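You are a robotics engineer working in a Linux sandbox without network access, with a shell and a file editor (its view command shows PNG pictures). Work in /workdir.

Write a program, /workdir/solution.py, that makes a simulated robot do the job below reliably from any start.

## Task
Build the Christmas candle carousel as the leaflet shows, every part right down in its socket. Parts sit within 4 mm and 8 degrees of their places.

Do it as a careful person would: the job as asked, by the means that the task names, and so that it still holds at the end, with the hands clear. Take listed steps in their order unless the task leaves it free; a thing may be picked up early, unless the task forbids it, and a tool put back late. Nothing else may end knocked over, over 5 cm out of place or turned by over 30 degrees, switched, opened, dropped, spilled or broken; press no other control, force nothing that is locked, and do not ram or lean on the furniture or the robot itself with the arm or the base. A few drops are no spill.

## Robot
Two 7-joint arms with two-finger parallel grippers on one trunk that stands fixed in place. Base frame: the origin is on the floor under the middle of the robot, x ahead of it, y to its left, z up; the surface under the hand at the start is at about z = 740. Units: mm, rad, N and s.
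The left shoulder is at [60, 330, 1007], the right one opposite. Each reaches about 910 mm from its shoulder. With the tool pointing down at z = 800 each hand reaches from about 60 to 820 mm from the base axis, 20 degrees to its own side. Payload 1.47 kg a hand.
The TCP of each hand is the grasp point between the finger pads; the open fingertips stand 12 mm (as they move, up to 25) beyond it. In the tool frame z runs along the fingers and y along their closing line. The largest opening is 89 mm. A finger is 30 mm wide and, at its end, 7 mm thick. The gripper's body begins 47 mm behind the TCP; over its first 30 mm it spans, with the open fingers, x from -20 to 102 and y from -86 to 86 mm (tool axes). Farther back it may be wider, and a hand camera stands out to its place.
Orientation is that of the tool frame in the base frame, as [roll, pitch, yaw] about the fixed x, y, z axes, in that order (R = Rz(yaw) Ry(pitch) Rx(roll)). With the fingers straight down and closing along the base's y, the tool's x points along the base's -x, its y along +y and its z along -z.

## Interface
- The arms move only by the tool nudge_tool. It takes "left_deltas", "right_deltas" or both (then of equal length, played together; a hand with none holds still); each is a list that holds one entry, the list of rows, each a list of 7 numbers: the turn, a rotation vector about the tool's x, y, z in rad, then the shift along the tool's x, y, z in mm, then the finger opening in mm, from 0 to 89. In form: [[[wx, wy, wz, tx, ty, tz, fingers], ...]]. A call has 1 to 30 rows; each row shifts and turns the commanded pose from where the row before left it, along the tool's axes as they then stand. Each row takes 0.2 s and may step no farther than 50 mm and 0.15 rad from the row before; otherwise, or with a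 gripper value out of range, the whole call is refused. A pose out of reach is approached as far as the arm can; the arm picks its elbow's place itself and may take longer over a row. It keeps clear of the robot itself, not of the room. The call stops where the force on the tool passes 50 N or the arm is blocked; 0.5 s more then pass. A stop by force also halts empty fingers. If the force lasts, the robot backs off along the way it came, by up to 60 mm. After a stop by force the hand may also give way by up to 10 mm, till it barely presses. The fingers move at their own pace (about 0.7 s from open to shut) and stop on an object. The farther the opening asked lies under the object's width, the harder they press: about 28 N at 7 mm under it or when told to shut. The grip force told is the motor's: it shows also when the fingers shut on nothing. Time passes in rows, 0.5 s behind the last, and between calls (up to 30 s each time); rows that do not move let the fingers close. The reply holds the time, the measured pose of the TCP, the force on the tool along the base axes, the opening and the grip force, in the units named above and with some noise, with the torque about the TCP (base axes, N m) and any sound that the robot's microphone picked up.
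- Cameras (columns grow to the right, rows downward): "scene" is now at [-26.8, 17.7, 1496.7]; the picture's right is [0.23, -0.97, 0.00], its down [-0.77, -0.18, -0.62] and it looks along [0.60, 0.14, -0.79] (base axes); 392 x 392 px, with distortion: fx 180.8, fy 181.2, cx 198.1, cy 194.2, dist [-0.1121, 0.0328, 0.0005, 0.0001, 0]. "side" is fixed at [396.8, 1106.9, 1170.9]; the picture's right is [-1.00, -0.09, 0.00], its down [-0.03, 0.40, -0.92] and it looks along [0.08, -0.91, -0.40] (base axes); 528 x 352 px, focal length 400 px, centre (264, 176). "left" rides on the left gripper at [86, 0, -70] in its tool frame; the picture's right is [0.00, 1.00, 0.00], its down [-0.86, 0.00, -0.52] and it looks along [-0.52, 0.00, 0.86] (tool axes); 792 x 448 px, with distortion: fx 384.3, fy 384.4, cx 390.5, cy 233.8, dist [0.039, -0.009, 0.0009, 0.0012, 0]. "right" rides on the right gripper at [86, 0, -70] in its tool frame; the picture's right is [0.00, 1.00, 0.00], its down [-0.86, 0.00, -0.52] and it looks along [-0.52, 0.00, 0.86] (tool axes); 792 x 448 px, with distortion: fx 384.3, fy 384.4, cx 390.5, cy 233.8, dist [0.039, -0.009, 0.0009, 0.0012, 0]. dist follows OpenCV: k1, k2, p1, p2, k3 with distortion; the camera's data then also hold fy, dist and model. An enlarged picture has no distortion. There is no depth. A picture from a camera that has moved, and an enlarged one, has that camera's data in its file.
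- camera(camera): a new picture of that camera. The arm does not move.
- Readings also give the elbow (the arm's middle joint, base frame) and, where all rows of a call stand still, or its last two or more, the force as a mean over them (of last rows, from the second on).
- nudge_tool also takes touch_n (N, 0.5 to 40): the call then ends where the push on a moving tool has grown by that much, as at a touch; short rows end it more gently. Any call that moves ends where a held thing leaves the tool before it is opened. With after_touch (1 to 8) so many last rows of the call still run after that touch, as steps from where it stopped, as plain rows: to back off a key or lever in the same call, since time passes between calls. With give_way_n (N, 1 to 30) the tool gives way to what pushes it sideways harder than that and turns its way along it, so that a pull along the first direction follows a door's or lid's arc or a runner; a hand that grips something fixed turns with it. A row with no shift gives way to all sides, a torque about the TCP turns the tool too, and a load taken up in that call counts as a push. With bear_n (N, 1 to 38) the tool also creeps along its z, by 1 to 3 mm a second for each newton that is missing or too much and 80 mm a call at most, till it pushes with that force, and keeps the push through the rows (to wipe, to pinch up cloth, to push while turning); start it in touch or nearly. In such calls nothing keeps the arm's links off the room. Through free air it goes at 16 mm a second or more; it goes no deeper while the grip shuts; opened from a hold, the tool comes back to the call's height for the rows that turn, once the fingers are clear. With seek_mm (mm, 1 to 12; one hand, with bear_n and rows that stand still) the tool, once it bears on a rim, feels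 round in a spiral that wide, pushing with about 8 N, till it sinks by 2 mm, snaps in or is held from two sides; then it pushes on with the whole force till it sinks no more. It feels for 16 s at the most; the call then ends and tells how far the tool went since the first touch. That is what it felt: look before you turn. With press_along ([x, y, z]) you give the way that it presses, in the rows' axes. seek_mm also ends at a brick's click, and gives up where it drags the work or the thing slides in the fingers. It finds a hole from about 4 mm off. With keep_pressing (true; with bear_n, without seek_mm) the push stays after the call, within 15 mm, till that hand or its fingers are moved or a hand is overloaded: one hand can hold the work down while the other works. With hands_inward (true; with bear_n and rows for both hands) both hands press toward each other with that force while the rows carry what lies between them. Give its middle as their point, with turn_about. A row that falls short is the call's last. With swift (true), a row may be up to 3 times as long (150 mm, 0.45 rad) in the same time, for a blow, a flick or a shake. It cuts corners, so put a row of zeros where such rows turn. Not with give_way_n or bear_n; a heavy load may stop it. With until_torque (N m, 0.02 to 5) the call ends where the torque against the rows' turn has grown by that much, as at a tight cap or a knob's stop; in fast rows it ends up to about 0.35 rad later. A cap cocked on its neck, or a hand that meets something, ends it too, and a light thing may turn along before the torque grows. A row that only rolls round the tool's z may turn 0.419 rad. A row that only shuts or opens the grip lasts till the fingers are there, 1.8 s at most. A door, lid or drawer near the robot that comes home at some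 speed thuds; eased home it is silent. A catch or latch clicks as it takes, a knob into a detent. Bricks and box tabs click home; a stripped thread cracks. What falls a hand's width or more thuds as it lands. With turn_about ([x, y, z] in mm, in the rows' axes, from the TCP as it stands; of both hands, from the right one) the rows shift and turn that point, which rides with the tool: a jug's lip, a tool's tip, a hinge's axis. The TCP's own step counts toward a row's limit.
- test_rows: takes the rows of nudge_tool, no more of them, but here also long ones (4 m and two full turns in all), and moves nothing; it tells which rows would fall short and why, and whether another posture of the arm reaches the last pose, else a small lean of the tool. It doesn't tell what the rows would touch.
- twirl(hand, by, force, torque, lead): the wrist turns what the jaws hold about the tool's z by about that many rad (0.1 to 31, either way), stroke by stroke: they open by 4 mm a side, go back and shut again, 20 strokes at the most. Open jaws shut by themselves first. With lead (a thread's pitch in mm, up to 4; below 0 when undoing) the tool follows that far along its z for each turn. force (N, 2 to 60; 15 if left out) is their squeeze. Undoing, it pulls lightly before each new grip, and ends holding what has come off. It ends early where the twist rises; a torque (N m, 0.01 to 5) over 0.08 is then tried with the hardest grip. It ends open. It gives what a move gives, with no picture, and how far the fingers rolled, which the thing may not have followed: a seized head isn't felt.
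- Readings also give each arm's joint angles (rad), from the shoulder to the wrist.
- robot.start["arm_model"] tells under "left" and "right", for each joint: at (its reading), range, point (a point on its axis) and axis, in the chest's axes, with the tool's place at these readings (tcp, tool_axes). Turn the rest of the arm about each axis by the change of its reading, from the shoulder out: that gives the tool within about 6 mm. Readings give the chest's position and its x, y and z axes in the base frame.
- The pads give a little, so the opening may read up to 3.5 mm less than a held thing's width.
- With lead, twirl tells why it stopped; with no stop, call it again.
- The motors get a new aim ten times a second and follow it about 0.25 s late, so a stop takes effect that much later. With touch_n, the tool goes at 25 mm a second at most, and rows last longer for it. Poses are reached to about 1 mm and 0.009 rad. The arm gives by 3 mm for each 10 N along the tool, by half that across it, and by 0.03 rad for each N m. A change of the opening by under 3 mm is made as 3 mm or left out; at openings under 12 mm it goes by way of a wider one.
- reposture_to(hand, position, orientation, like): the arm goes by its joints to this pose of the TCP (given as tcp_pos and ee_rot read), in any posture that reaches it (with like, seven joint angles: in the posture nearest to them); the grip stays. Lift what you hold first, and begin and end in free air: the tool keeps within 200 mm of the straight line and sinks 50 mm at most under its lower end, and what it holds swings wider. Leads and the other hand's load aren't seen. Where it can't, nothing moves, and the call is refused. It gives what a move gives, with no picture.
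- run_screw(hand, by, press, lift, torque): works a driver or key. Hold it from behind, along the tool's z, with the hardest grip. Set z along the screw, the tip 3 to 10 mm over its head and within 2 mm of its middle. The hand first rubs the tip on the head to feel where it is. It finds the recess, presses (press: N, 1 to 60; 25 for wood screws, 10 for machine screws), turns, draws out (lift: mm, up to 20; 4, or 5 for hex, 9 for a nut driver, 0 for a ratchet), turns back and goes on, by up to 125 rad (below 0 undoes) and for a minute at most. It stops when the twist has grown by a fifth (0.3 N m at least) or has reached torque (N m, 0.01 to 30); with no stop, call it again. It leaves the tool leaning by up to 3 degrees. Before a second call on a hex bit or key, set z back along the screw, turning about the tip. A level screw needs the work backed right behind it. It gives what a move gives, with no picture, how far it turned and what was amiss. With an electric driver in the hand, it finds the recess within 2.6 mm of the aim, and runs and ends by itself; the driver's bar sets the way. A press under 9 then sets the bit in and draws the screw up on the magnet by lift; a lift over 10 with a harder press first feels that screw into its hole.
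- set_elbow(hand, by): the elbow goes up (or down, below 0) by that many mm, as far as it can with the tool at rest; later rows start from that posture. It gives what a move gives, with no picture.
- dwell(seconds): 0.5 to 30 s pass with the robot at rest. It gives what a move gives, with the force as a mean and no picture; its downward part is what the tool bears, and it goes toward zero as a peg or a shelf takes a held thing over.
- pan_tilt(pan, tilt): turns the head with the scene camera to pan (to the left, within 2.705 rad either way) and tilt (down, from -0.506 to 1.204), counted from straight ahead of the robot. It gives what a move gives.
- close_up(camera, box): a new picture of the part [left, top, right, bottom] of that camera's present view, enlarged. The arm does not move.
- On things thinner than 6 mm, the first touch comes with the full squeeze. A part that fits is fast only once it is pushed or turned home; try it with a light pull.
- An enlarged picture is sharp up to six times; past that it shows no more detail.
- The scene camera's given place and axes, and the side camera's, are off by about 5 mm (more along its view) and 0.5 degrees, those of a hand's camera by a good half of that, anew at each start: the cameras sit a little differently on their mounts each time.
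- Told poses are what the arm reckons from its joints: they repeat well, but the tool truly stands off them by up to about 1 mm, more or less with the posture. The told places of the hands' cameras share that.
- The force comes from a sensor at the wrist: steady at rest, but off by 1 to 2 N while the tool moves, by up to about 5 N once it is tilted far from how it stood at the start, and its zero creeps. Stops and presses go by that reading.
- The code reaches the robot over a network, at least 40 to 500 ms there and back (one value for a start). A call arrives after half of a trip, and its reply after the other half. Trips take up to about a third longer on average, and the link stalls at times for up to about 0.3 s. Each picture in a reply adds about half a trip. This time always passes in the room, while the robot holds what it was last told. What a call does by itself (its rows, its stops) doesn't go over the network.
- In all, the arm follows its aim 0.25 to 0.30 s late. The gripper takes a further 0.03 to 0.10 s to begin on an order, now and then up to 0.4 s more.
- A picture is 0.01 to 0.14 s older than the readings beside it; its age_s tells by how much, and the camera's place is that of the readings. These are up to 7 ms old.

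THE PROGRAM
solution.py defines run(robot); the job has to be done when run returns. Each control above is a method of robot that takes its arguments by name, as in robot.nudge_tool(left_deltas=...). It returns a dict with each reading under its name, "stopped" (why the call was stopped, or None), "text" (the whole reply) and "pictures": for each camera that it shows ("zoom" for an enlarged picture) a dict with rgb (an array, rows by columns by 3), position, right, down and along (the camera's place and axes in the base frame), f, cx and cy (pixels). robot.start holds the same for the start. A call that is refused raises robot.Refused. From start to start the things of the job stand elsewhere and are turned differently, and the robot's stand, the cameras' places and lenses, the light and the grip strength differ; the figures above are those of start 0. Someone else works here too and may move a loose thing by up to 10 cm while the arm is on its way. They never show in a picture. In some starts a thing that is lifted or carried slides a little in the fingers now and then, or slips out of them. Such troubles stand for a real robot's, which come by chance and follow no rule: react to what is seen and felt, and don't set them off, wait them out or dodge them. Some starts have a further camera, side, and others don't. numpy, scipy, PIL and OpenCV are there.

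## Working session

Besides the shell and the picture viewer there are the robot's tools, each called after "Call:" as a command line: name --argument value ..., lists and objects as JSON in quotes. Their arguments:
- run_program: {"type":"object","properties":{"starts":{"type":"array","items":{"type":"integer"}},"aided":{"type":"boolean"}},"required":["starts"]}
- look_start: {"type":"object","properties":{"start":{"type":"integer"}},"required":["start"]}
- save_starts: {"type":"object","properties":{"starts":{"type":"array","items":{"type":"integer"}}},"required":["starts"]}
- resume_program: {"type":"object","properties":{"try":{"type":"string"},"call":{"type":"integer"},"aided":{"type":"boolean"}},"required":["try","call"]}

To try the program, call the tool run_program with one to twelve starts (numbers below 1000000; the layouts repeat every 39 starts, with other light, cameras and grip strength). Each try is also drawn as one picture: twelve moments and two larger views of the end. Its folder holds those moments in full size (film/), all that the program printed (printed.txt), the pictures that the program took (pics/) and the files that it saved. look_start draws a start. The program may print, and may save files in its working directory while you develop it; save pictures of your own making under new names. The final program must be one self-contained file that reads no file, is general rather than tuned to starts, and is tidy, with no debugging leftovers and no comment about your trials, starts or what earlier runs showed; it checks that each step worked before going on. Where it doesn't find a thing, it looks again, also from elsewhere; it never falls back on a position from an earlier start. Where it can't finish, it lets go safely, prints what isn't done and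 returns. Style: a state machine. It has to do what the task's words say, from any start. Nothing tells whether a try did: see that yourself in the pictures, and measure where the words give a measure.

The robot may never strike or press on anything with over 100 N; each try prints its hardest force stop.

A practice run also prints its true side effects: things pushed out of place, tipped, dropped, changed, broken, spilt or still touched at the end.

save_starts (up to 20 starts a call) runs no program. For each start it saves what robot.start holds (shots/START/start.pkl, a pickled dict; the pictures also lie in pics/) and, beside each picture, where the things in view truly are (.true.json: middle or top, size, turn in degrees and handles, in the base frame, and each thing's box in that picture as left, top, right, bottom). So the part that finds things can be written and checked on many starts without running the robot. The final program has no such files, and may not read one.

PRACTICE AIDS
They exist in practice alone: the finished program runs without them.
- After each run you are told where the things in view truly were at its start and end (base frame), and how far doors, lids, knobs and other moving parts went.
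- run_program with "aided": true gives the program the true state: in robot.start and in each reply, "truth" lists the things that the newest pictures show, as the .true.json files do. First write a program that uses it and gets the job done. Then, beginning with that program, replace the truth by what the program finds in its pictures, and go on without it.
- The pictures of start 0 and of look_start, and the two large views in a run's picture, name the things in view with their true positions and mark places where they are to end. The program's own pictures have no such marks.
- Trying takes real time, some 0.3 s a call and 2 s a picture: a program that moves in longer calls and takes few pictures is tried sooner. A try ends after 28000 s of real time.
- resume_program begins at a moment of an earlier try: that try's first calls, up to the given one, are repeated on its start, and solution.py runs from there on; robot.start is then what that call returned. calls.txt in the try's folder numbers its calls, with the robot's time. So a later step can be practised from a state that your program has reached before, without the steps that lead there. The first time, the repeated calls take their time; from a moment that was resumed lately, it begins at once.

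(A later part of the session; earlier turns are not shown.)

```bash
cd /workdir && cat src/d_arm.py src/g_work.py
```

```text
# ---------------------------------------------------------------- the arms

class Trouble(Exception):
    """A step did not go as planned."""


class NoWay(Trouble):
    """A hand cannot be taken safely to a pose."""


class Kinematics:
    """Forward and inverse kinematics of one arm, for many poses at once."""

    def __init__(self, model, chest):
        self.at = np.array(model['at'])
        self.limits = np.array(model['range'])
        self.points = apply(chest, model['point'])
        self.axes = unit(np.array(model['axis']) @ chest[:3, :3].T)
        self.tool = chest @ frame(model['tcp'], Rotation.from_matrix(np.transpose(model['tool_axes'])).as_matrix())
        self.shoulder = self.points[1]

    def forward(self, q):
        """Tool rotation and position, and each joint's point and axis."""
        R, p = np.tile(np.eye(3), (len(q), 1, 1)), np.zeros((len(q), 3))
        points, axes = [], []
        for k, (point, axis) in enumerate(zip(self.points, self.axes)):
            points.append(R @ point + p)
            axes.append(R @ axis)
            K = np.cross(np.eye(3), axis)
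            a = (q[:, k] - self.at[k])[:, None, None]
            R = R @ (np.eye(3) + np.sin(a) * K + (1 - np.cos(a)) * (K @ K))
            p = points[-1] - R @ point
        return R @ self.tool[:3, :3], R @ self.tool[:3, 3] + p, np.stack(points, 1), np.stack(axes, 1)

    def poses(self, q):
        R, p, _, _ = self.forward(q)
        out = np.tile(np.eye(4), (len(q), 1, 1))
        out[:, :3, :3], out[:, :3, 3] = R, p
        return out

    def strain(self, q):
        """How awkward each posture is: near a joint's limit, stretched, or with the wrist straight."""
        spare = np.minimum(q - self.limits[:, 0], self.limits[:, 1] - q)
        return (np.sum(np.maximum(0, 1 - spare / 0.5) ** 2, 1) + 4 * np.maximum(0, 1.2 - q[:, 3]) ** 2
                + 6 * np.maximum(0, 0.35 - np.abs(q[:, 5])) + 0.03 * q[:, 6] ** 2 + 0.1 * q[:, 4] ** 2)

    def seed(self, poses):
        """An elbow-up posture near each pose."""
        z = poses[:, :3, 2]
        out = poses[:, :3, 3] - 247 * z - self.shoulder
        azimuth = np.arctan2(out[:, 1], out[:, 0])
        q = np.tile([0, 0.4, 0, 1.6, 0, 1.2, 0], (len(poses), 1))
        q[:, 0] = azimuth * self.axes[0, 2]
        q[:, 5] -= 0.7 * (z[:, 0] * np.cos(azimuth) + z[:, 1] * np.sin(azimuth))
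        R, _, _, axes = self.forward(q)
        x, wanted = R[:, :, 0], poses[:, :3, 0]
        q[:, 6] = np.arctan2(np.sum(np.cross(x, wanted) * axes[:, 6], 1), np.sum(x * wanted, 1))
        return q

    def solve(self, poses, start=None, rounds=22):
        """Joint angles for the poses, and for each whether it is reached with room to spare."""
        poses = np.asarray(poses)
        q = self.seed(poses) if start is None else np.array(start, float)
        low, high = self.limits[:, 0] + 0.1, self.limits[:, 1] - 0.1
        low[3] = 0.56
        for k in range(rounds + 1):
            R, p, points, axes = self.forward(q)
            miss = np.c_[(poses[:, :3, 3] - p) / 300, rotvec(poses[:, :3, :3] @ R.transpose(0, 2, 1))]
            if k == rounds:
                break
            J = np.concatenate([np.cross(axes, p[:, None] - points) / 300, axes], 2).transpose(0, 2, 1)
            back = J.transpose(0, 2, 1) @ np.linalg.inv(J @ J.transpose(0, 2, 1) + 0.001 * np.eye(6))
            ease = -q * [0, 0, 0.5, 0, 0.1, 0, 0] * (k < rounds - 5)
            step = ease + (back @ (miss - (J @ ease[..., None])[..., 0])[..., None])[..., 0]
            q = np.clip(q + step / np.maximum(1, np.abs(step).max(1, keepdims=True) / 0.4), low, high)
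        return q, np.linalg.norm(miss, axis=1) < 0.004


class Arm:
    """One arm with its gripper and camera."""

    def __init__(self, robot, side, readings):
        self.robot, self.side, self.readings = robot, side, readings
        start = robot.start
        chest = frame(start['chest position'], np.transpose(start['chest axes']))
        self.kinematics = Kinematics(start['arm_model'][side], chest)
        self.lens = start['pictures'][side]
        axes = Rotation.from_matrix(np.transpose([self.lens[name] for name in ('right', 'down', 'along')]))
        self.camera = Camera(inv(self.pose) @ frame(self.lens['position'], axes.as_matrix()))
        self.aim = self.pose
        self.opening = float(self.reading('finger_gap'))
        self.other = None
        self.parked = None
        self.held, self.hold, self.width = None, None, 0.0

    def reading(self, name):
        return self.readings[f'{self.side}_{name}']

    @property
    def pose(self):
        return frame(self.reading('tcp_pos'), Rotation.from_euler('xyz', self.reading('ee_rot')).as_matrix())

    @property
    def joints(self):
        return np.array(self.reading('joint angles'))

    @property
    def force(self):
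        return np.array(self.reading('force'))

    @property
    def gap(self):
        return self.reading('finger_gap')

    @property
    def mount(self):
        return self.camera.mount @ self.camera.correction

    def take(self, reply):
        self.readings.update(reply)
        if self.held:
            self.held.pose = self.pose @ self.hold
            if self.gap < self.width - 3.5:
                lost, self.held, self.aim = self.held, None, self.pose
                raise Trouble(f'the {lost.kind.name} has slipped from the {self.side} hand')
        return reply['stopped']

    def off(self, pose):
        """How far the tool stands from a pose, in mm and rad."""
        error = inv(self.pose) @ pose
        return norm(error[:3, 3]), norm(rotvec(error[:3, :3]))

    def move(self, *poses, step=40.0, turn=0.12, opening=None, still=0, **options):
        """Goes through the poses on straight lines. Returns why it was stopped, or None."""
        if opening is not None:
            self.opening = float(np.clip(opening, 0, 89))
        rows = []
        for pose in poses:
            way = pose[:3, 3] - self.aim[:3, 3]
            twist = rotvec(self.aim[:3, :3].T @ pose[:3, :3])
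            n = max(1, int(np.ceil(max(norm(way) / step, norm(twist) / turn))))
            for k in range(n):
                R = self.aim[:3, :3] @ rot(twist * k / n)
                rows.append([*(twist / n), *(R.T @ way / n), self.opening])
            self.aim = pose
        rows += [[0, 0, 0, 0, 0, 0, self.opening]] * still
        stopped = None
        while rows and not stopped:
            chunk, rows = np.array(rows[:30], float).tolist(), rows[30:]
            stopped = self.take(self.robot.nudge_tool(**{self.side + '_deltas': [chunk]}, **options))
        distance, angle = self.off(self.aim)
        if stopped or distance > 3 or angle > 0.025:
            self.aim = frame(self.pose[:3, 3], (self.pose if angle > 0.025 else self.aim)[:3, :3])
        return stopped

    def shift(self, by, **options):
        return self.move(shifted(self.aim, by), **options)

    def grip(self, opening, still=2):
        return self.move(opening=opening, still=still)

    def settle(self, pose, point=(0, 0, 0), tolerance=0.3):
        """Brings a point of the tool frame closely to where it lies at this pose.

        The joints move in steps of up to a millimetre, so the tool comes down with slightly
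        different tilts until one of them lands near enough.
        """
        goal, nominal = apply(pose, point), self.aim
        for attempt in range(14):
            here, askew = apply(self.pose, point), self.off(pose)[1] > 0.011
            miss = goal - here
            if norm(miss[:2]) < tolerance * (1 + 0.06 * attempt) and abs(miss[2]) < 1 and not askew:
                break
            nominal = turned(nominal, askew * rotvec(pose[:3, :3] @ self.pose[:3, :3].T), here)
            nominal = shifted(nominal, miss * (1 if norm(miss) > 1.2 else 0.4))
            aim = turned(nominal, 0.0025 * heading(2.4 * attempt), goal)
            stopped = self.move(shifted(aim, 3 * Z), aim, step=12)
            if stopped:
                raise Trouble(f'the {self.side} hand was stopped: {stopped}')
        note('   settle', attempt, miss.round(2), round(self.off(pose)[1], 4))  # DBG

    def seek(self, direction, force, width):
        """Bears on a rim and feels round for the hole."""
        along = (direction @ self.aim[:3, :3]).tolist()
        return self.move(still=3, bear_n=force, seek_mm=width, press_along=along)

    def reposture(self, pose, joints):
        self.take(self.robot.reposture_to(hand=self.side, position=pose[:3, 3].tolist(),
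                                          orientation=Rotation.from_matrix(pose[:3, :3]).as_euler('xyz').tolist(),
                                          like=[float(a) for a in joints]))
        self.aim = pose if self.off(pose)[0] < 2.5 else self.pose

    def weight(self):
        self.move(still=4)
        return -self.reading('mean force')[2]

    def photo(self, points=None, border=12, load=()):
        """A picture from the hand camera, enlarged on these points; the load's bodies only hide things in it."""
        height, width = self.lens['rgb'].shape[:2]
        low, high = np.zeros(2), np.array([width, height], float)
        if points is not None:
            seen = apply(inv(self.pose @ self.mount), points)
            uv = self.lens['f'] * seen[:, :2] / np.maximum(seen[:, 2:], 20) + [self.lens['cx'], self.lens['cy']]
            a, b = np.clip(uv.min(0) - border, low, high), np.clip(uv.max(0) + border, low, high)
            half = high / 2 * max(((b - a) / high).max(), 0.18)
            middle = np.clip((a + b) / 2, half, high - half)
            low, high = middle - half, middle + half
        picture = self.robot.close_up(camera=self.side, box=[int(round(c)) for c in (*low, *high)])['pictures']['zoom']
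        return View(picture, self.camera, self.pose, self.gap, load)


def tool_axes(azimuth, lean=0.0, roll=0.0):
    """Fingers down with the camera toward the azimuth, then leaning so that they point that way."""
    return rot(Z * azimuth) @ rot(-Y * lean) @ rot(X * roll) @ np.diag([1.0, -1.0, -1.0])


# ---------------------------------------------------------------- moving and looking

PARKING = {'left': (330, 420, 1130), 'right': (330, -420, 1130)}
# Where each hand's camera looks over the table from: x, y, azimuth and downward pitch in degrees.
OUTLOOKS = {
    'left': [(430, 470, 0, 90), (720, 450, 0, 90), (560, 480, 100, 80), (580, 170, -90, 90), (560, 170, 0, 70)],
    'right': [(430, -330, 0, 90), (740, -300, 0, 90), (560, -380, -100, 80), (600, -60, 90, 90), (560, -60, 0, 70)]}
IN_HAND = (0.02, 0.03, 0.02, 1.0, 0.5, 1.5)
SLID = (0.03, 0.1, 0.03, 1.5, 0.5, 5.0)


def glide(arm, *poses, **options):
    """A move that has to arrive."""
    stopped = arm.move(*poses, **options)
    if not stopped and 1.5 < arm.off(poses[-1])[0] < 15:
        arm.aim = frame(arm.pose[:3, 3], arm.aim[:3, :3])
        stopped = arm.move(poses[-1])
    if stopped or arm.off(poses[-1])[0] > 4:
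        raise Trouble(f'the {arm.side} hand did not arrive: {stopped or "out of reach"}')


def travel(scene, arm, pose, posture, opening=None):
    """Takes a hand through the air to a pose, once the other arm is out of the way."""
    if arm.other.parked is not None:
        park(scene, arm.other)
    load = apply(arm.hold, arm.held.kind.mesh.surface(6)[0]) if arm.held else None
    way = plan_way(Obstacles(scene, arm, arm.held), arm.joints, posture, max(arm.gap, opening or 0), load)
    if way is None:
        raise NoWay(f'there is no free way for the {arm.side} hand')
    glide(arm, *way[:-1], pose, step=48, turn=0.145, opening=opening)
    note('   travel', arm.side, len(way), (arm.joints - posture).round(2), np.round(arm.off(pose), 3))  # DBG


def park(scene, arm):
    """Takes an arm out of the other's way, and leaves it with its elbow up."""
    pose = frame(PARKING[arm.side], tool_axes(0))
    posture = arm.kinematics.solve([pose])[0][0]
    if arm.pose[2, 3] > 1050 and np.abs(arm.joints - posture)[:6].max() > 1.9:
        arm.reposture(pose, posture)
    if arm.off(pose)[0] > 10 or arm.parked is None:
        travel(scene, arm, pose, posture, None if arm.held else 14)
        arm.parked = arm.joints


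def look_over_table(scene, arms, variant):
    """Views from high over the table; each variant looks from other places."""
    views = []
    aside = min(variant, 1) * 70 * heading(2.4 * variant)
    for arm in arms:
        for x, y, azimuth, pitch in OUTLOOKS[arm.side]:
            R = tool_axes(np.radians(azimuth) + 0.6 * np.sin(2 * variant), np.radians(pitch - 59))
            pose = frame((x, y, 1180) + aside - R @ arm.mount[:3, 3], R)
            postures, reached = arm.kinematics.solve([pose])
            try:
                if reached[0]:
                    travel(scene, arm, pose, postures[0], None if arm.held else 14)
                    views.append(arm.photo(load=[arm.held.body] if arm.held else []))
                    arm.camera.note_green(views[-1].rgb)
            except NoWay:
                continue
    return views


def calibrate(scene, views):
    """Corrects the cameras by the large things in the first views, and finds the table."""
    chart = Chart(views)
    landmarks = [(kind.mesh, chart.matches(kind.mesh, *kind.rests[0], kind.period, 1)[0][1])
                 for kind in (BASE, CROSS, HUB, VANE_RACK)]
    adjust_cameras(landmarks, views)
    scene.table = Chart(views).table()


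def check_surroundings(scene, view, *known):
    """Raises Trouble if the view shows that a thing is no longer where it was."""
    for thing in scene.things:
        if thing not in known and not thing.holder and thing.kind is not LEAFLET:
            alike, amount = likeness(*thing.body, [view], scene.bodies(thing))
            amount > 0.03 and alike < 0.7 and note('   around', thing, round(alike, 2), round(amount, 2))  # DBG
            if amount > 0.12 and alike < 0.25:
                raise Trouble(f'the {thing} has been moved')


def find_again(scene, thing, views, reach):
    """Measures a thing in close views, or raises Trouble if it is not there."""
    others = scene.bodies(thing)
    if reach > 3:
        fit, alike = locate(thing.kind, thing.pose, views, others, thing.spread, reach, thing.pivot)
    else:
        fit = fit_pose(*thing.body, views, thing.spread, reach, others, thing.pivot)
        alike = likeness(thing.kind.mesh, fit.pose, views, others)[0]
    note('   found', thing, (fit.pose - thing.pose)[:3, 3].round(2), np.degrees(rotvec(fit.pose[:3, :3] @ thing.pose[:3, :3].T)).round(1), 'z', fit.pose[2, 3].round(2), round(fit.share, 2), round(alike, 2), fit.points)  # DBG
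    if fit.share < 0.4 or alike < 0.4:
        raise Trouble(f'the {thing} is not where it was')
    scene.move(thing, fit.pose)


def fit_hold(view, mesh, hold, others):
    """Finds a held part in the picture, even after it has slid down or swung between the fingers."""
    across = view.tool[:3, 1]
    level = unit(np.cross(across, Z))
    axes = np.transpose([level, across, np.cross(level, across)])
    pinch, expected = apply(inv(hold), (0, 0, 15)), view.tool @ hold
    fit = fit_pose(mesh, expected, [view], IN_HAND, 1.5, others, pinch, axes=axes)
    if fit.crosswise > 0.75:
        return fit
    starts = [turned(expected, across * a, apply(expected, pinch)) for a in np.arange(-0.4, 0.41, 0.1)]
    starts = [slide_to_edges(view, mesh, pose, (0, 0, 0, 1, 1, 5), 12, others) for pose in starts]
    fits = [fit_pose(mesh, pose, [view], SLID, 3, others, pinch, axes=axes) for pose in starts]

    def merit(fit):
        return fit.crosswise + fit.share - 0.01 * np.linalg.norm(apply(fit.pose, mesh.V) - apply(expected, mesh.V), axis=1).mean()

    slid = max(fits, key=merit)
    note('   slid?', round(fit.share, 2), round(fit.crosswise, 2), round(slid.share, 2), round(slid.crosswise, 2), (apply(slid.pose, pinch) - apply(fit.pose, pinch)).round(1))  # DBG
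    return slid if merit(slid) > merit(fit) + 0.2 else fit


def measure_hold(scene, arm):
    thing = arm.held
    view = arm.photo(thing.points())
    fit = fit_hold(view, thing.kind.mesh, arm.hold, scene.bodies(thing))
    hold = inv(view.tool) @ fit.pose
    note('   hold', (hold - arm.hold)[:3, 3].round(2), np.degrees(rotvec(hold[:3, :3] @ arm.hold[:3, :3].T)).round(1), round(fit.share, 2), round(fit.crosswise, 2), round(likeness(thing.kind.mesh, fit.pose, [view], scene.bodies(thing))[0], 2), fit.points)  # DBG
    if fit.share < 0.4:
        raise Trouble(f'the {thing.kind.name} is not to be seen in the hand')
    arm.hold, thing.pose = hold, fit.pose


# ---------------------------------------------------------------- drawing parts out and fitting them in

def draw_from_rack(arm, rack, empty):
    """Leans the part toward the rack's middle as it is drawn, or the rack may jam on it and come along."""
    start, foot = arm.aim, arm.held.pose[:3, 3]
    offset = apply(inv(rack.pose), foot)
    inward = rack.pose[:3, :3] @ (-np.sign(offset) * (np.abs(offset) > 8) * [1, 1, 0])
    pivot = np.r_[foot[:2], TABLE_Z + 14]
    for lean in (0.02, 0.04, 0.06, 0.0):
        leaning = turned(start, lean * np.cross(Z, inward), pivot)
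        glide(arm, leaning, shifted(leaning, 19 * Z), step=3)
        weight = arm.weight() - empty
        note('   drawn', lean, round(weight, 2))  # DBG
        if weight < 0.5:
            return
        arm.move(leaning, start, step=3, touch_n=4)
    arm.held = None
    raise Trouble(f'the {rack.kind.name} comes along')


def line_up(scene, arm, holder, seat, depth, by_sight):
    """Brings the held part's tip just over the mouth of a seat, given in the holder's axes."""
    thing = arm.held
    tip, tolerance = (-depth * Z, 0.3) if thing.kind is VANE else (0 * Z, 0.4)
    over = seat @ frame((depth + 3) * Z)
    for _ in range(3):
        arm.settle(nearest_fit(thing.kind, holder.pose @ over, thing.pose) @ inv(arm.hold), apply(arm.hold, tip), tolerance)
        if not by_sight:
            return
        find_again(scene, holder, [arm.photo(holder.points())], 1.5)
        miss = apply(inv(holder.pose @ over) @ thing.pose, tip) - tip
        note('   miss', miss.round(2))  # DBG
        if norm(miss[:2]) < 1.5 * tolerance:
            return


def enter(scene, arm, holder, seat, depth, bottom=True):
    """Lowers the held part into a seat, down to its bottom if it has one; on the rim it feels for the hole."""
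    thing = arm.held

    def height():
        return (inv(holder.pose @ seat) @ thing.pose)[2, 3]

    for attempt in range(3):
        line_up(scene, arm, holder, seat, depth, bottom)
        axis = (holder.pose @ seat)[:3, 2]
        stopped = arm.shift(-axis * (height() + 4 * bottom), step=1.5, touch_n=4)
        note('   in', attempt, (inv(holder.pose @ seat) @ thing.pose)[:3, 3].round(2), arm.force, stopped)  # DBG
        if height() > 1.5:
            stopped = arm.shift(-axis * (height() + 6 * bottom), step=1.2, touch_n=9)
            note('   press', (inv(holder.pose @ seat) @ thing.pose)[:3, 3].round(2), arm.force, stopped)  # DBG
        if height() > 3 and bottom:
            arm.photo()  # DBG
            stopped = arm.seek(-axis, 10, 4)
            note('   seek', (inv(holder.pose @ seat) @ thing.pose)[:3, 3].round(2), arm.force, stopped)  # DBG
        if height() < 3:
            return
        arm.shift(axis * (depth + 20 - height()), step=5)
        measure_hold(scene, arm)
        find_again(scene, holder, [arm.photo()], 8)
    raise Trouble(f'the {thing.kind.name} does not find its seat')


def thread_cross(scene, arm):
    """Threads the cross on the shaft, which leans in its bearing, and brings it over the posts."""
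    base, turntable, seats = scene.one(BASE), scene.one(TURNTABLE), SEATS[CROSS]
    hover, views = arm.aim, []
    for side in (-30, 30):
        glide(arm, hover @ frame(side * Y))
        views.append(arm.photo())
    find_again(scene, turntable, views, 8)
    square_with_base = bearing_of((inv(turntable.pose) @ base.pose)[:3, 0])
    enter(scene, arm, turntable, flat(0, 0, SHAFT_TOP - 15, square_with_base), 15, bottom=False)
    over = nearest_fit(CROSS, base.pose @ seats.poses[0] @ frame((seats.depth + 8) * Z), arm.held.pose)
    stopped = arm.move(over @ inv(arm.hold), step=4, touch_n=6)
    note('   centre', arm.force, stopped)  # DBG
    scene.move(turntable, turned(turntable.pose, swing(turntable.pose[:3, 2], Z), turntable.pose[:3, 3]))
```

```bash
cd /workdir && cat src/e_find.py
```

```text
# ---------------------------------------------------------------- finding things on the table

TABLE_Z = 740.0
ON_TABLE = (0.01, 0.01, 1.0, 20.0, 20.0, 1.0)


class Chart:
    """The views laid over one another as seen from above, at any height over the table."""

    CELL = 2.5
    CORNER = np.array([100.0, -800.0])
    SHAPE = (720, 440)

    def __init__(self, views, known=(), table=None):
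        self.views = views
        self.pictures = [view.materials.copy() for view in views]
        self.levels = {}
        self.off_table = np.zeros(self.SHAPE, bool)
        if table is not None:
            corners = np.round((table - self.CORNER) / self.CELL).astype(np.int32)
            self.off_table = cv2.polylines(cv2.fillConvexPoly(np.ones(self.SHAPE), corners, 0), [corners], True, 0, 16) > 0
        for view, picture in zip(views, self.pictures):
            picture[view.cover(view.screens)] = 255
        self.leave_out(known)

    def leave_out(self, bodies):
        for view, picture in zip(self.views, self.pictures):
            picture[view.cover(bodies)] = 255
        self.levels.clear()

    def place(self, cells):
        return self.CORNER + self.CELL * np.asarray(cells, float)

    def warp(self, view, picture, height):
        to_world = np.array([[self.CELL, 0, self.CORNER[0]], [0, self.CELL, self.CORNER[1]],
                             [0, 0, TABLE_Z + height], [0, 0, 1]])
        K = np.array([[view.f, 0, view.centre[0]], [0, view.f, view.centre[1]], [0, 0, 1]])
        H = K @ inv(view.T)[:3] @ to_world
        flat_view = cv2.warpPerspective(picture, H, self.SHAPE[::-1], flags=cv2.INTER_NEAREST | cv2.WARP_INVERSE_MAP,
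                                        borderValue=255)
        rows, columns = np.ogrid[:self.SHAPE[0], :self.SHAPE[1]]
        flat_view[H[2, 0] * columns + H[2, 1] * rows + H[2, 2] < 20] = 255
        return flat_view

    def level(self, height):
        """For each material, the share of the views that show it in each cell."""
        if height not in self.levels:
            stack = np.array([self.warp(v, p, height) for v, p in zip(self.views, self.pictures)])
            stack[:, self.off_table] = 255
            seen = np.maximum(np.sum(stack != 255, 0), 1)
            self.levels[height] = [(np.sum(stack == m, 0) / seen).astype(np.float32) for m in range(DARK)]
        return self.levels[height]

    def table(self):
        """The table top's outline."""
        green = cv2.morphologyEx((self.level(0)[TABLE] > 0.6).astype(np.uint8), cv2.MORPH_OPEN, np.ones((7, 7)))
        outlines, _ = cv2.findContours(green, cv2.RETR_EXTERNAL, cv2.CHAIN_APPROX_SIMPLE)
        largest = max(map(cv2.contourArea, outlines))
        corners = np.vstack([o[:, 0] for o in outlines if cv2.contourArea(o) > 0.03 * largest])
        return cv2.convexHull(self.place(corners).astype(np.float32))[:, 0]

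    def matches(self, mesh, rest, height, period, count):
        """The best places (score, pose) for a mesh that rests so, judged at this height."""
        points, face = mesh.surface(1.5)
        points, material = apply(rest, points), mesh.material[face]
        order = np.argsort(points[:, 2])
        order = order[points[order, 2] < height + 25]
        points, material = points[order], material[order]
        middle = (points.max(0) + points.min(0)) / 2 * [1, 1, 0]
        extent = np.linalg.norm((points - middle)[:, :2], axis=1).max()
        half = int(extent / self.CELL) + 5
        shares = self.level(height)
        best, best_yaw = np.full(self.SHAPE, -1, np.float32), np.zeros(self.SHAPE, np.float32)
        for yaw in np.linspace(0, period, int(period * extent / 9) + 1, endpoint=False):
            cells = np.round(((points - middle) @ rot(Z * yaw).T)[:, :2] / self.CELL).astype(int) + half
            plan = np.zeros((2 * half + 1,) * 2, np.uint8)
            plan[cells[:, 1], cells[:, 0]] = material
            rim = (cv2.dilate(plan, np.ones((7, 7))) > 0) & (cv2.dilate(plan, np.ones((3, 3))) == 0)
            areas = np.bincount(plan.ravel(), minlength=DARK)[:DARK] * (np.arange(DARK) != TABLE)
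            weights = np.sqrt(areas) / np.sqrt(areas).sum()
            score = 0
            for m in np.nonzero(areas > 0.03 * areas.sum())[0]:
                kernel = (plan == m) * weights[m] / areas[m] - (m == areas.argmax()) * 0.7 * rim / rim.sum()
                score = score + cv2.filter2D(shares[m], -1, kernel.astype(np.float32))
            best_yaw[score > best] = yaw
            best = np.maximum(best, score)
        found = []
        for _ in range(count):
            row, column = np.unravel_index(best.argmax(), self.SHAPE)
            pose = flat(*self.place((column, row)), TABLE_Z, best_yaw[row, column]) @ frame(-middle) @ rest
            found.append((float(best[row, column]), pose))
            cv2.circle(best, (int(column), int(row)), 7, -1, -1)
        return found

    def best_lean(self, pose):
        """A leaning turntable turned and shifted to where its disc and its shaft show in their colours."""
        points, face = TURNTABLE.mesh.surface(6)
        material = TURNTABLE.mesh.material[face]
        points, material = points[material != RED], material[material != RED]
        weight = 1 / np.bincount(material)[material]
        disc = apply(pose, (0, 0, 27))
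        poses = np.array([shifted(turned(pose, Z * yaw, disc), (x, y, 0)) for yaw in np.arange(0, 2 * PI, 0.07)
                          for x in range(-6, 7, 3) for y in range(-6, 7, 3)])
        world = points @ poses[:, :3, :3].transpose(0, 2, 1) + poses[:, None, :3, 3]
        score = np.zeros(len(poses))
        for view, picture in zip(self.views, self.pictures):
            if view.inside(view.project(disc)):
                u, v = np.moveaxis(np.clip(np.round(view.project(world)).astype(int), 0, view.size - 1), -1, 0)
                score += (picture[v, u] == material) @ weight
        return poses[score.argmax()]


def likeness(mesh, pose, views, others=()):
    """The share of the mesh's visible surface that shows in its own colours, and how much of it is seen."""
    points, face = mesh.surface(3 if mesh.radius < 100 else 6)
    points, normals, material = apply(pose, points), mesh.normal[face] @ pose[:3, :3].T, mesh.material[face]
    agree, total = 0, 0
    for view in views:
        seen = apply(inv(view.T), points)
        facing = np.sum(normals * unit(view.T[:3, 3] - points), 1) > 0.4
        k = np.nonzero(facing & (material != DARK) & (seen[:, 2] > 20) & view.inside(view.pixels(seen)))[0]
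        k = k[~view.hidden(seen[k], [(mesh, pose), *others, *view.screens])]
        u, v = np.round(view.pixels(seen[k])).astype(int).T
        agree, total = agree + np.sum(view.materials[v, u] == material[k]), total + len(k)
    return agree / max(total, 1), total / len(points)


def sighting(view, mesh, pose, others, reach):
    """The mesh's edges in a view whose camera may still be off, or None if it does not show well."""
    start = slide_to_edges(view, mesh, pose, (0, 0, 0, 20, 20, 1), reach, others)
    fit = fit_pose(mesh, start, [view], (0.02, 0.02, 0.05, reach, reach, 4), 0.4 * reach, others)
    return fit.matches[0] if fit.share > 0.65 and fit.points > 50 else None


def finger_sighting(view):
    bare = copy.copy(view)
    bare.screens = [block_behind_fingers(view)]
    match = sighting(bare, finger_mesh(view.gap, pieces=3), view.tool, [], 5)
    return match and (view, *match[1:])


def block_behind_fingers(view):
    tip = fingertip(view.gap)
    return Mesh(block((-16, 16), (-70, 70), (tip - 45, tip - 28), DARK)), view.tool


def adjust_cameras(bodies, views):
    """Corrects the cameras' mounts so that all views agree on the fingers and on the bodies (mesh, pose).

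    Each view may itself be off a little, as the told poses are. Returns the bodies' poses.
    """
    spread = []

    def unknown(turn, shift):
        spread.append(np.r_[np.broadcast_to(turn, 3), np.broadcast_to(shift, 3)])
        return len(spread) - 1

    starts = [frame((*pose[:2, 3], TABLE_Z), rot(swing(pose[:3, 2], Z)) @ pose[:3, :3]) for _, pose in bodies]
    of_body = [unknown((0.003, 0.003, 1), (30, 30, 0.3)) for _ in bodies]
    of_camera = {view.camera: unknown(0.006, 2.5) for view in views}
    of_fingers = {view.camera: unknown(0.004, 0.25) for view in views}
    sightings = []
    for view in views:
        c, j = of_camera[view.camera], unknown(0.001, 0.5)
        sightings.append((finger_sighting(view), view.tool, of_fingers[view.camera], unknown(1e-4, 0.1), c))
        for k, (mesh, pose) in enumerate(bodies):
            sightings.append((sighting(view, mesh, pose, bodies[:k] + bodies[k + 1:], 10), starts[k], of_body[k], j, c))
    spread = np.array(spread)
    x = np.zeros_like(spread)

    def motion(k):
        return frame(x[k, 3:], rot(x[k, :3]))

    for scale in (20, 10, 5, 2, 1, 0.7, 0.7, 0.7):
        information, pull = np.diag(1 / spread.ravel() ** 2), -(x / spread ** 2).ravel()
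        for match, start, k, j, c in sightings:
            if match:
                view, points, normal, target, clear, _ = match
                T = inv(view.told @ motion(j) @ motion(c)) @ start @ motion(k)
                seen = apply(T, points)
                miss, slope = edge_misses(view, seen, normal, target)
                of_eye = -np.c_[np.cross(seen, slope), slope]
                J = np.c_[np.cross(points, slope @ T[:3, :3]), slope @ T[:3, :3], of_eye, of_eye]
                weight = clear / (1 + (miss / scale) ** 2) ** 2 / 2
                columns = (6 * np.array([[k], [j], [c]]) + np.arange(6)).ravel()
                information[np.ix_(columns, columns)] += J.T @ (J * weight[:, None])
                pull[columns] += J.T @ (miss * weight)
        x += np.linalg.solve(information, pull).reshape(-1, 6)
    for camera, c in of_camera.items():
        camera.correction = motion(c)
    return [start @ motion(k) for start, k in zip(starts, of_body)]


def edge_strength(view, mesh, pose, others):
    _, _, points, directions = contour(view, mesh, pose, others, count=200)
    if len(points) == 0:
        return 0.0
    uv, normal = edge_normals(view, pose, points, directions)
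    step = max(1.0, 0.8 * view.scale_at(pose[:3, 3]))
    change = view.sample(uv + step * normal, round(step)) - view.sample(uv - step * normal, round(step))
    return np.minimum(np.linalg.norm(change, axis=1), 0.15).mean()


def best_spin(kind, pose, views, others):
    """The pose turned about its own axis to where its rings or holes meet the pictures' edges."""
    poses = [pose @ flat(0, 0, 0, a) for a in np.arange(-kind.period / 2, kind.period / 2, 0.085)]
    return max(poses, key=lambda T: sum(edge_strength(view, kind.mesh, T, others) for view in views))


def locate(kind, pose, views, others, spread, reach, pivot=None):
    """Fits a thing near this pose in the views that show it best. Returns the fit and its likeness."""
    amounts = [likeness(kind.mesh, pose, [view], others)[1] for view in views]
    best = [views[k] for k in np.argsort(amounts)[::-1][:3] if amounts[k] > max(0.4 * max(amounts), 0.02)]
    if not best:
        return Fit(pose), 0.0
    start = slide_to_edges(best[0], kind.mesh, pose, spread, reach, others)
    if kind in (HUB, TURNTABLE):
        starts = [start]
        if kind is TURNTABLE:
            starts += [turned(T, tilt * heading(k * PI / 3), apply(T, 12 * Z))
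                       for T, tilt in ((pose, 0.07), (start, 0.04)) for k in range(6)]
        fits = [fit_pose(kind.mesh, T, best, spread, 4, others, pivot, pose) for T in starts]
        start = pose = best_spin(kind, max(fits, key=lambda fit: fit.share).pose, best, others)
    fits = [fit_pose(kind.mesh, T, best, spread, width, others, pivot, pose)
            for T, width in ((pose, 2.5), (start, 0.6 * reach + 1))]
    fit = max(fits, key=lambda fit: fit.share)
    return fit, likeness(kind.mesh, fit.pose, best, others)[0]


def nearest_fit(kind, seat, pose):
    """The seat turned about its axis as near to the pose as the part's shape allows."""
    yaw = bearing_of((inv(seat) @ pose)[:3, 0])
    return seat @ flat(0, 0, 0, yaw - wrap(yaw, kind.period) if kind in (CROSS, VANE) else yaw)


def misfit(kind, seat, pose):
    """How far a part is from sitting in a seat, in mm and rad."""
    error = inv(nearest_fit(kind, seat, pose)) @ pose
    return norm(error[:3, 3]), norm(rotvec(error[:3, :3]))


class Thing:
    """A thing on the table; a part that is built in also knows its holder and which seat of it it has."""

    def __init__(self, kind, pose):
        self.kind, self.pose = kind, pose
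        self.holder, self.seat = None, None

    def __str__(self):
        return f'{self.kind.name} at {self.middle.round().astype(int).tolist()}'

    @property
    def spread(self):
        """How far its pose may be off, by the way in which it stands."""
        if self.holder and self.kind not in (TURNTABLE, HUB):
            return 0.04, 0.04, 0.05, 0.6, 0.6, 3
        standing = self.pose[2, 2] > 0.998 and self.pose[2, 3] < TABLE_Z + 3 and self.kind is not TURNTABLE
        return (0.005, 0.005, 0.2, 8, 8, 0.8) if standing else (0.04, 0.04, 0.2, 8, 8, 1)

    @property
    def pivot(self):
        return 0 * Z if self.holder else self.kind.mesh.middle

    @property
    def body(self):
        return self.kind.mesh, self.pose

    @property
    def middle(self):
        return apply(self.pose, self.kind.mesh.middle)

    def points(self, spacing=4):
        return apply(self.pose, self.kind.mesh.surface(spacing)[0])


class Scene:
    """Everything that is known to stand on the table."""

    KINDS = (LEAFLET, BASE, TURNTABLE, CROSS, POST_RACK, VANE_RACK, POST, CANDLE, STAND, HUB, VANE, TREE)

    def __init__(self):
        self.things = []
        self.table = None

    def all(self, kind):
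        return [thing for thing in self.things if thing.kind is kind]

    def one(self, kind):
        return next(iter(self.all(kind)), None)

    def missing(self):
        return [kind for kind in self.KINDS if len(self.all(kind)) < kind.count]

    def bodies(self, *without):
        return [thing.body for thing in self.things if thing not in without]

    def cloud(self, *without):
        return np.vstack([np.zeros((1, 3))] + [thing.points(12 if thing.kind is LEAFLET else 4)
                                               for thing in self.things if thing not in without])

    def riders(self, holder):
        return [rider for thing in self.things if thing.holder is holder for rider in (thing, *self.riders(thing))]

    def move(self, thing, pose):
        """Gives a thing a new pose; what is built into it goes along."""
        motion = pose @ inv(thing.pose)
        for rider in self.riders(thing):
            rider.pose = motion @ rider.pose
        thing.pose = pose

    def loose(self, kind):
        return [thing for thing in self.all(kind) if thing.seat is None]

    def wanting(self):
        """How many parts of each kind are still to be built in, in the leaflet's order."""
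        counts = {kind: kind.count - sum(thing.seat is not None for thing in self.all(kind)) for kind in SEATS}
        return {kind: count for kind, count in counts.items() if count}

    def free_seats(self, kind):
        """The poses of the seats for this kind that are still empty, by their numbers."""
        holder = self.one(SEATS[kind].holder) if kind in SEATS else None
        if not holder or not (holder.holder or holder.kind is BASE):
            return {}
        taken = [thing.seat for thing in self.all(kind)]
        return {k: holder.pose @ pose for k, pose in enumerate(SEATS[kind].poses) if k not in taken}

    def assign(self, thing):
        """Notes the seat in which a part sits, if it does."""
        thing.holder, thing.seat = None, None
        for k, seat in self.free_seats(thing.kind).items():
            distance, angle = misfit(thing.kind, seat, thing.pose)
            if distance < 3.2 and angle < 0.11:
                thing.holder, thing.seat = self.one(SEATS[thing.kind].holder), k

    def on_table(self, point):
        """How far this point lies inside the table's outline."""
        return cv2.pointPolygonTest(self.table, (float(point[0]), float(point[1])), True)

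    def is_new(self, kind, pose):
        middle = apply(pose, kind.mesh.middle)
        return self.on_table(middle) > -5 and all(norm(thing.middle - middle) > 12 for thing in self.things)

    def rack_of(self, thing):
        """The rack in which a part stands, if it does."""
        return next((rack for rack in self.things for kind, slot in rack.kind.slots
                     if kind is thing.kind and norm((rack.pose @ slot - thing.pose)[:3, 3]) < 10), None)

    def review(self, views, *held):
        """Looks for each thing where it was, and forgets it if it is no longer there."""
        for thing in sorted(self.things, key=lambda thing: self.KINDS.index(thing.kind)):
            others = self.bodies(thing)
            if thing in self.things and thing not in held and likeness(*thing.body, views, others)[1] > 0.1:
                fit, alike = locate(thing.kind, thing.pose, views, others, thing.spread, 5, thing.pivot)
                (fit.share < 0.7 or alike < 0.7) and note('   review', thing, (fit.pose - thing.pose)[:3, 3].round(1), round(fit.share, 2), round(alike, 2))  # DBG
                if fit.share > 0.5 and alike > 0.6:
                    self.move(thing, fit.pose)
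                    if thing.seat is None or thing.kind is not TREE:
                        self.assign(thing)
                elif thing.seat is None or fit.share + alike < 0.7:
                    gone = [thing, *self.riders(thing)]
                    self.things = [other for other in self.things if other not in gone]

    def search(self, views):
        """Adds the missing things that the views show."""
        chart = Chart(views, self.bodies(), self.table)
        for kind in self.missing():
            slots = [rack.pose @ slot for rack in self.things for held, slot in rack.kind.slots if held is kind]
            self.take_best(kind, [*self.free_seats(kind).values(), *slots], views, chart, (0.03, 0.03, 0.03, 2, 2, 1), 3)
            for rest, height in kind.rests:
                wanted = kind.count - len(self.all(kind))
                if wanted:
                    upright = rest[2, 2] > 0.999
                    matches = chart.matches(kind.mesh, rest, height, kind.period if upright else 2 * PI, wanted + 2)
                    poses = [pose for score, pose in matches if score > 0.3]
                    if kind is TURNTABLE and not upright:
                        poses = [chart.best_lean(pose) for pose in poses[:2]]
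                    if kind is LEAFLET:
                        poses = [pose if pose[0, 0] > 0 else pose @ flat(193, 0, 0, PI) for pose in poses]
                    loose = kind is TURNTABLE or not upright
                    self.take_best(kind, poses, views, chart, (0.06, 0.06, 0.3, 8, 8, 2) if loose else ON_TABLE,
                                   25 if kind is LEAFLET else 8)

    def take_best(self, kind, poses, views, chart, spread, reach):
        found = []
        for pose in poses:
            if self.is_new(kind, pose) and likeness(kind.mesh, pose, views, self.bodies())[0] > 0.35:
                fit, alike = locate(kind, pose, views, self.bodies(), spread, reach)
                DBG > 1 and note('   ', kind.name, fit.pose[:3, 3].round(1), round(fit.share, 2), round(alike, 2), fit.points)  # DBG
                if fit.share > 0.5 and alike > 0.65 and fit.points > 15:
                    found.append((fit.share + alike, fit.pose))
        for _, pose in sorted(found, key=lambda entry: -entry[0]):
            if kind in self.missing() and self.is_new(kind, pose):
                self.things.append(Thing(kind, pose))
                self.assign(self.things[-1])
                chart.leave_out([(kind.mesh, pose)])
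```

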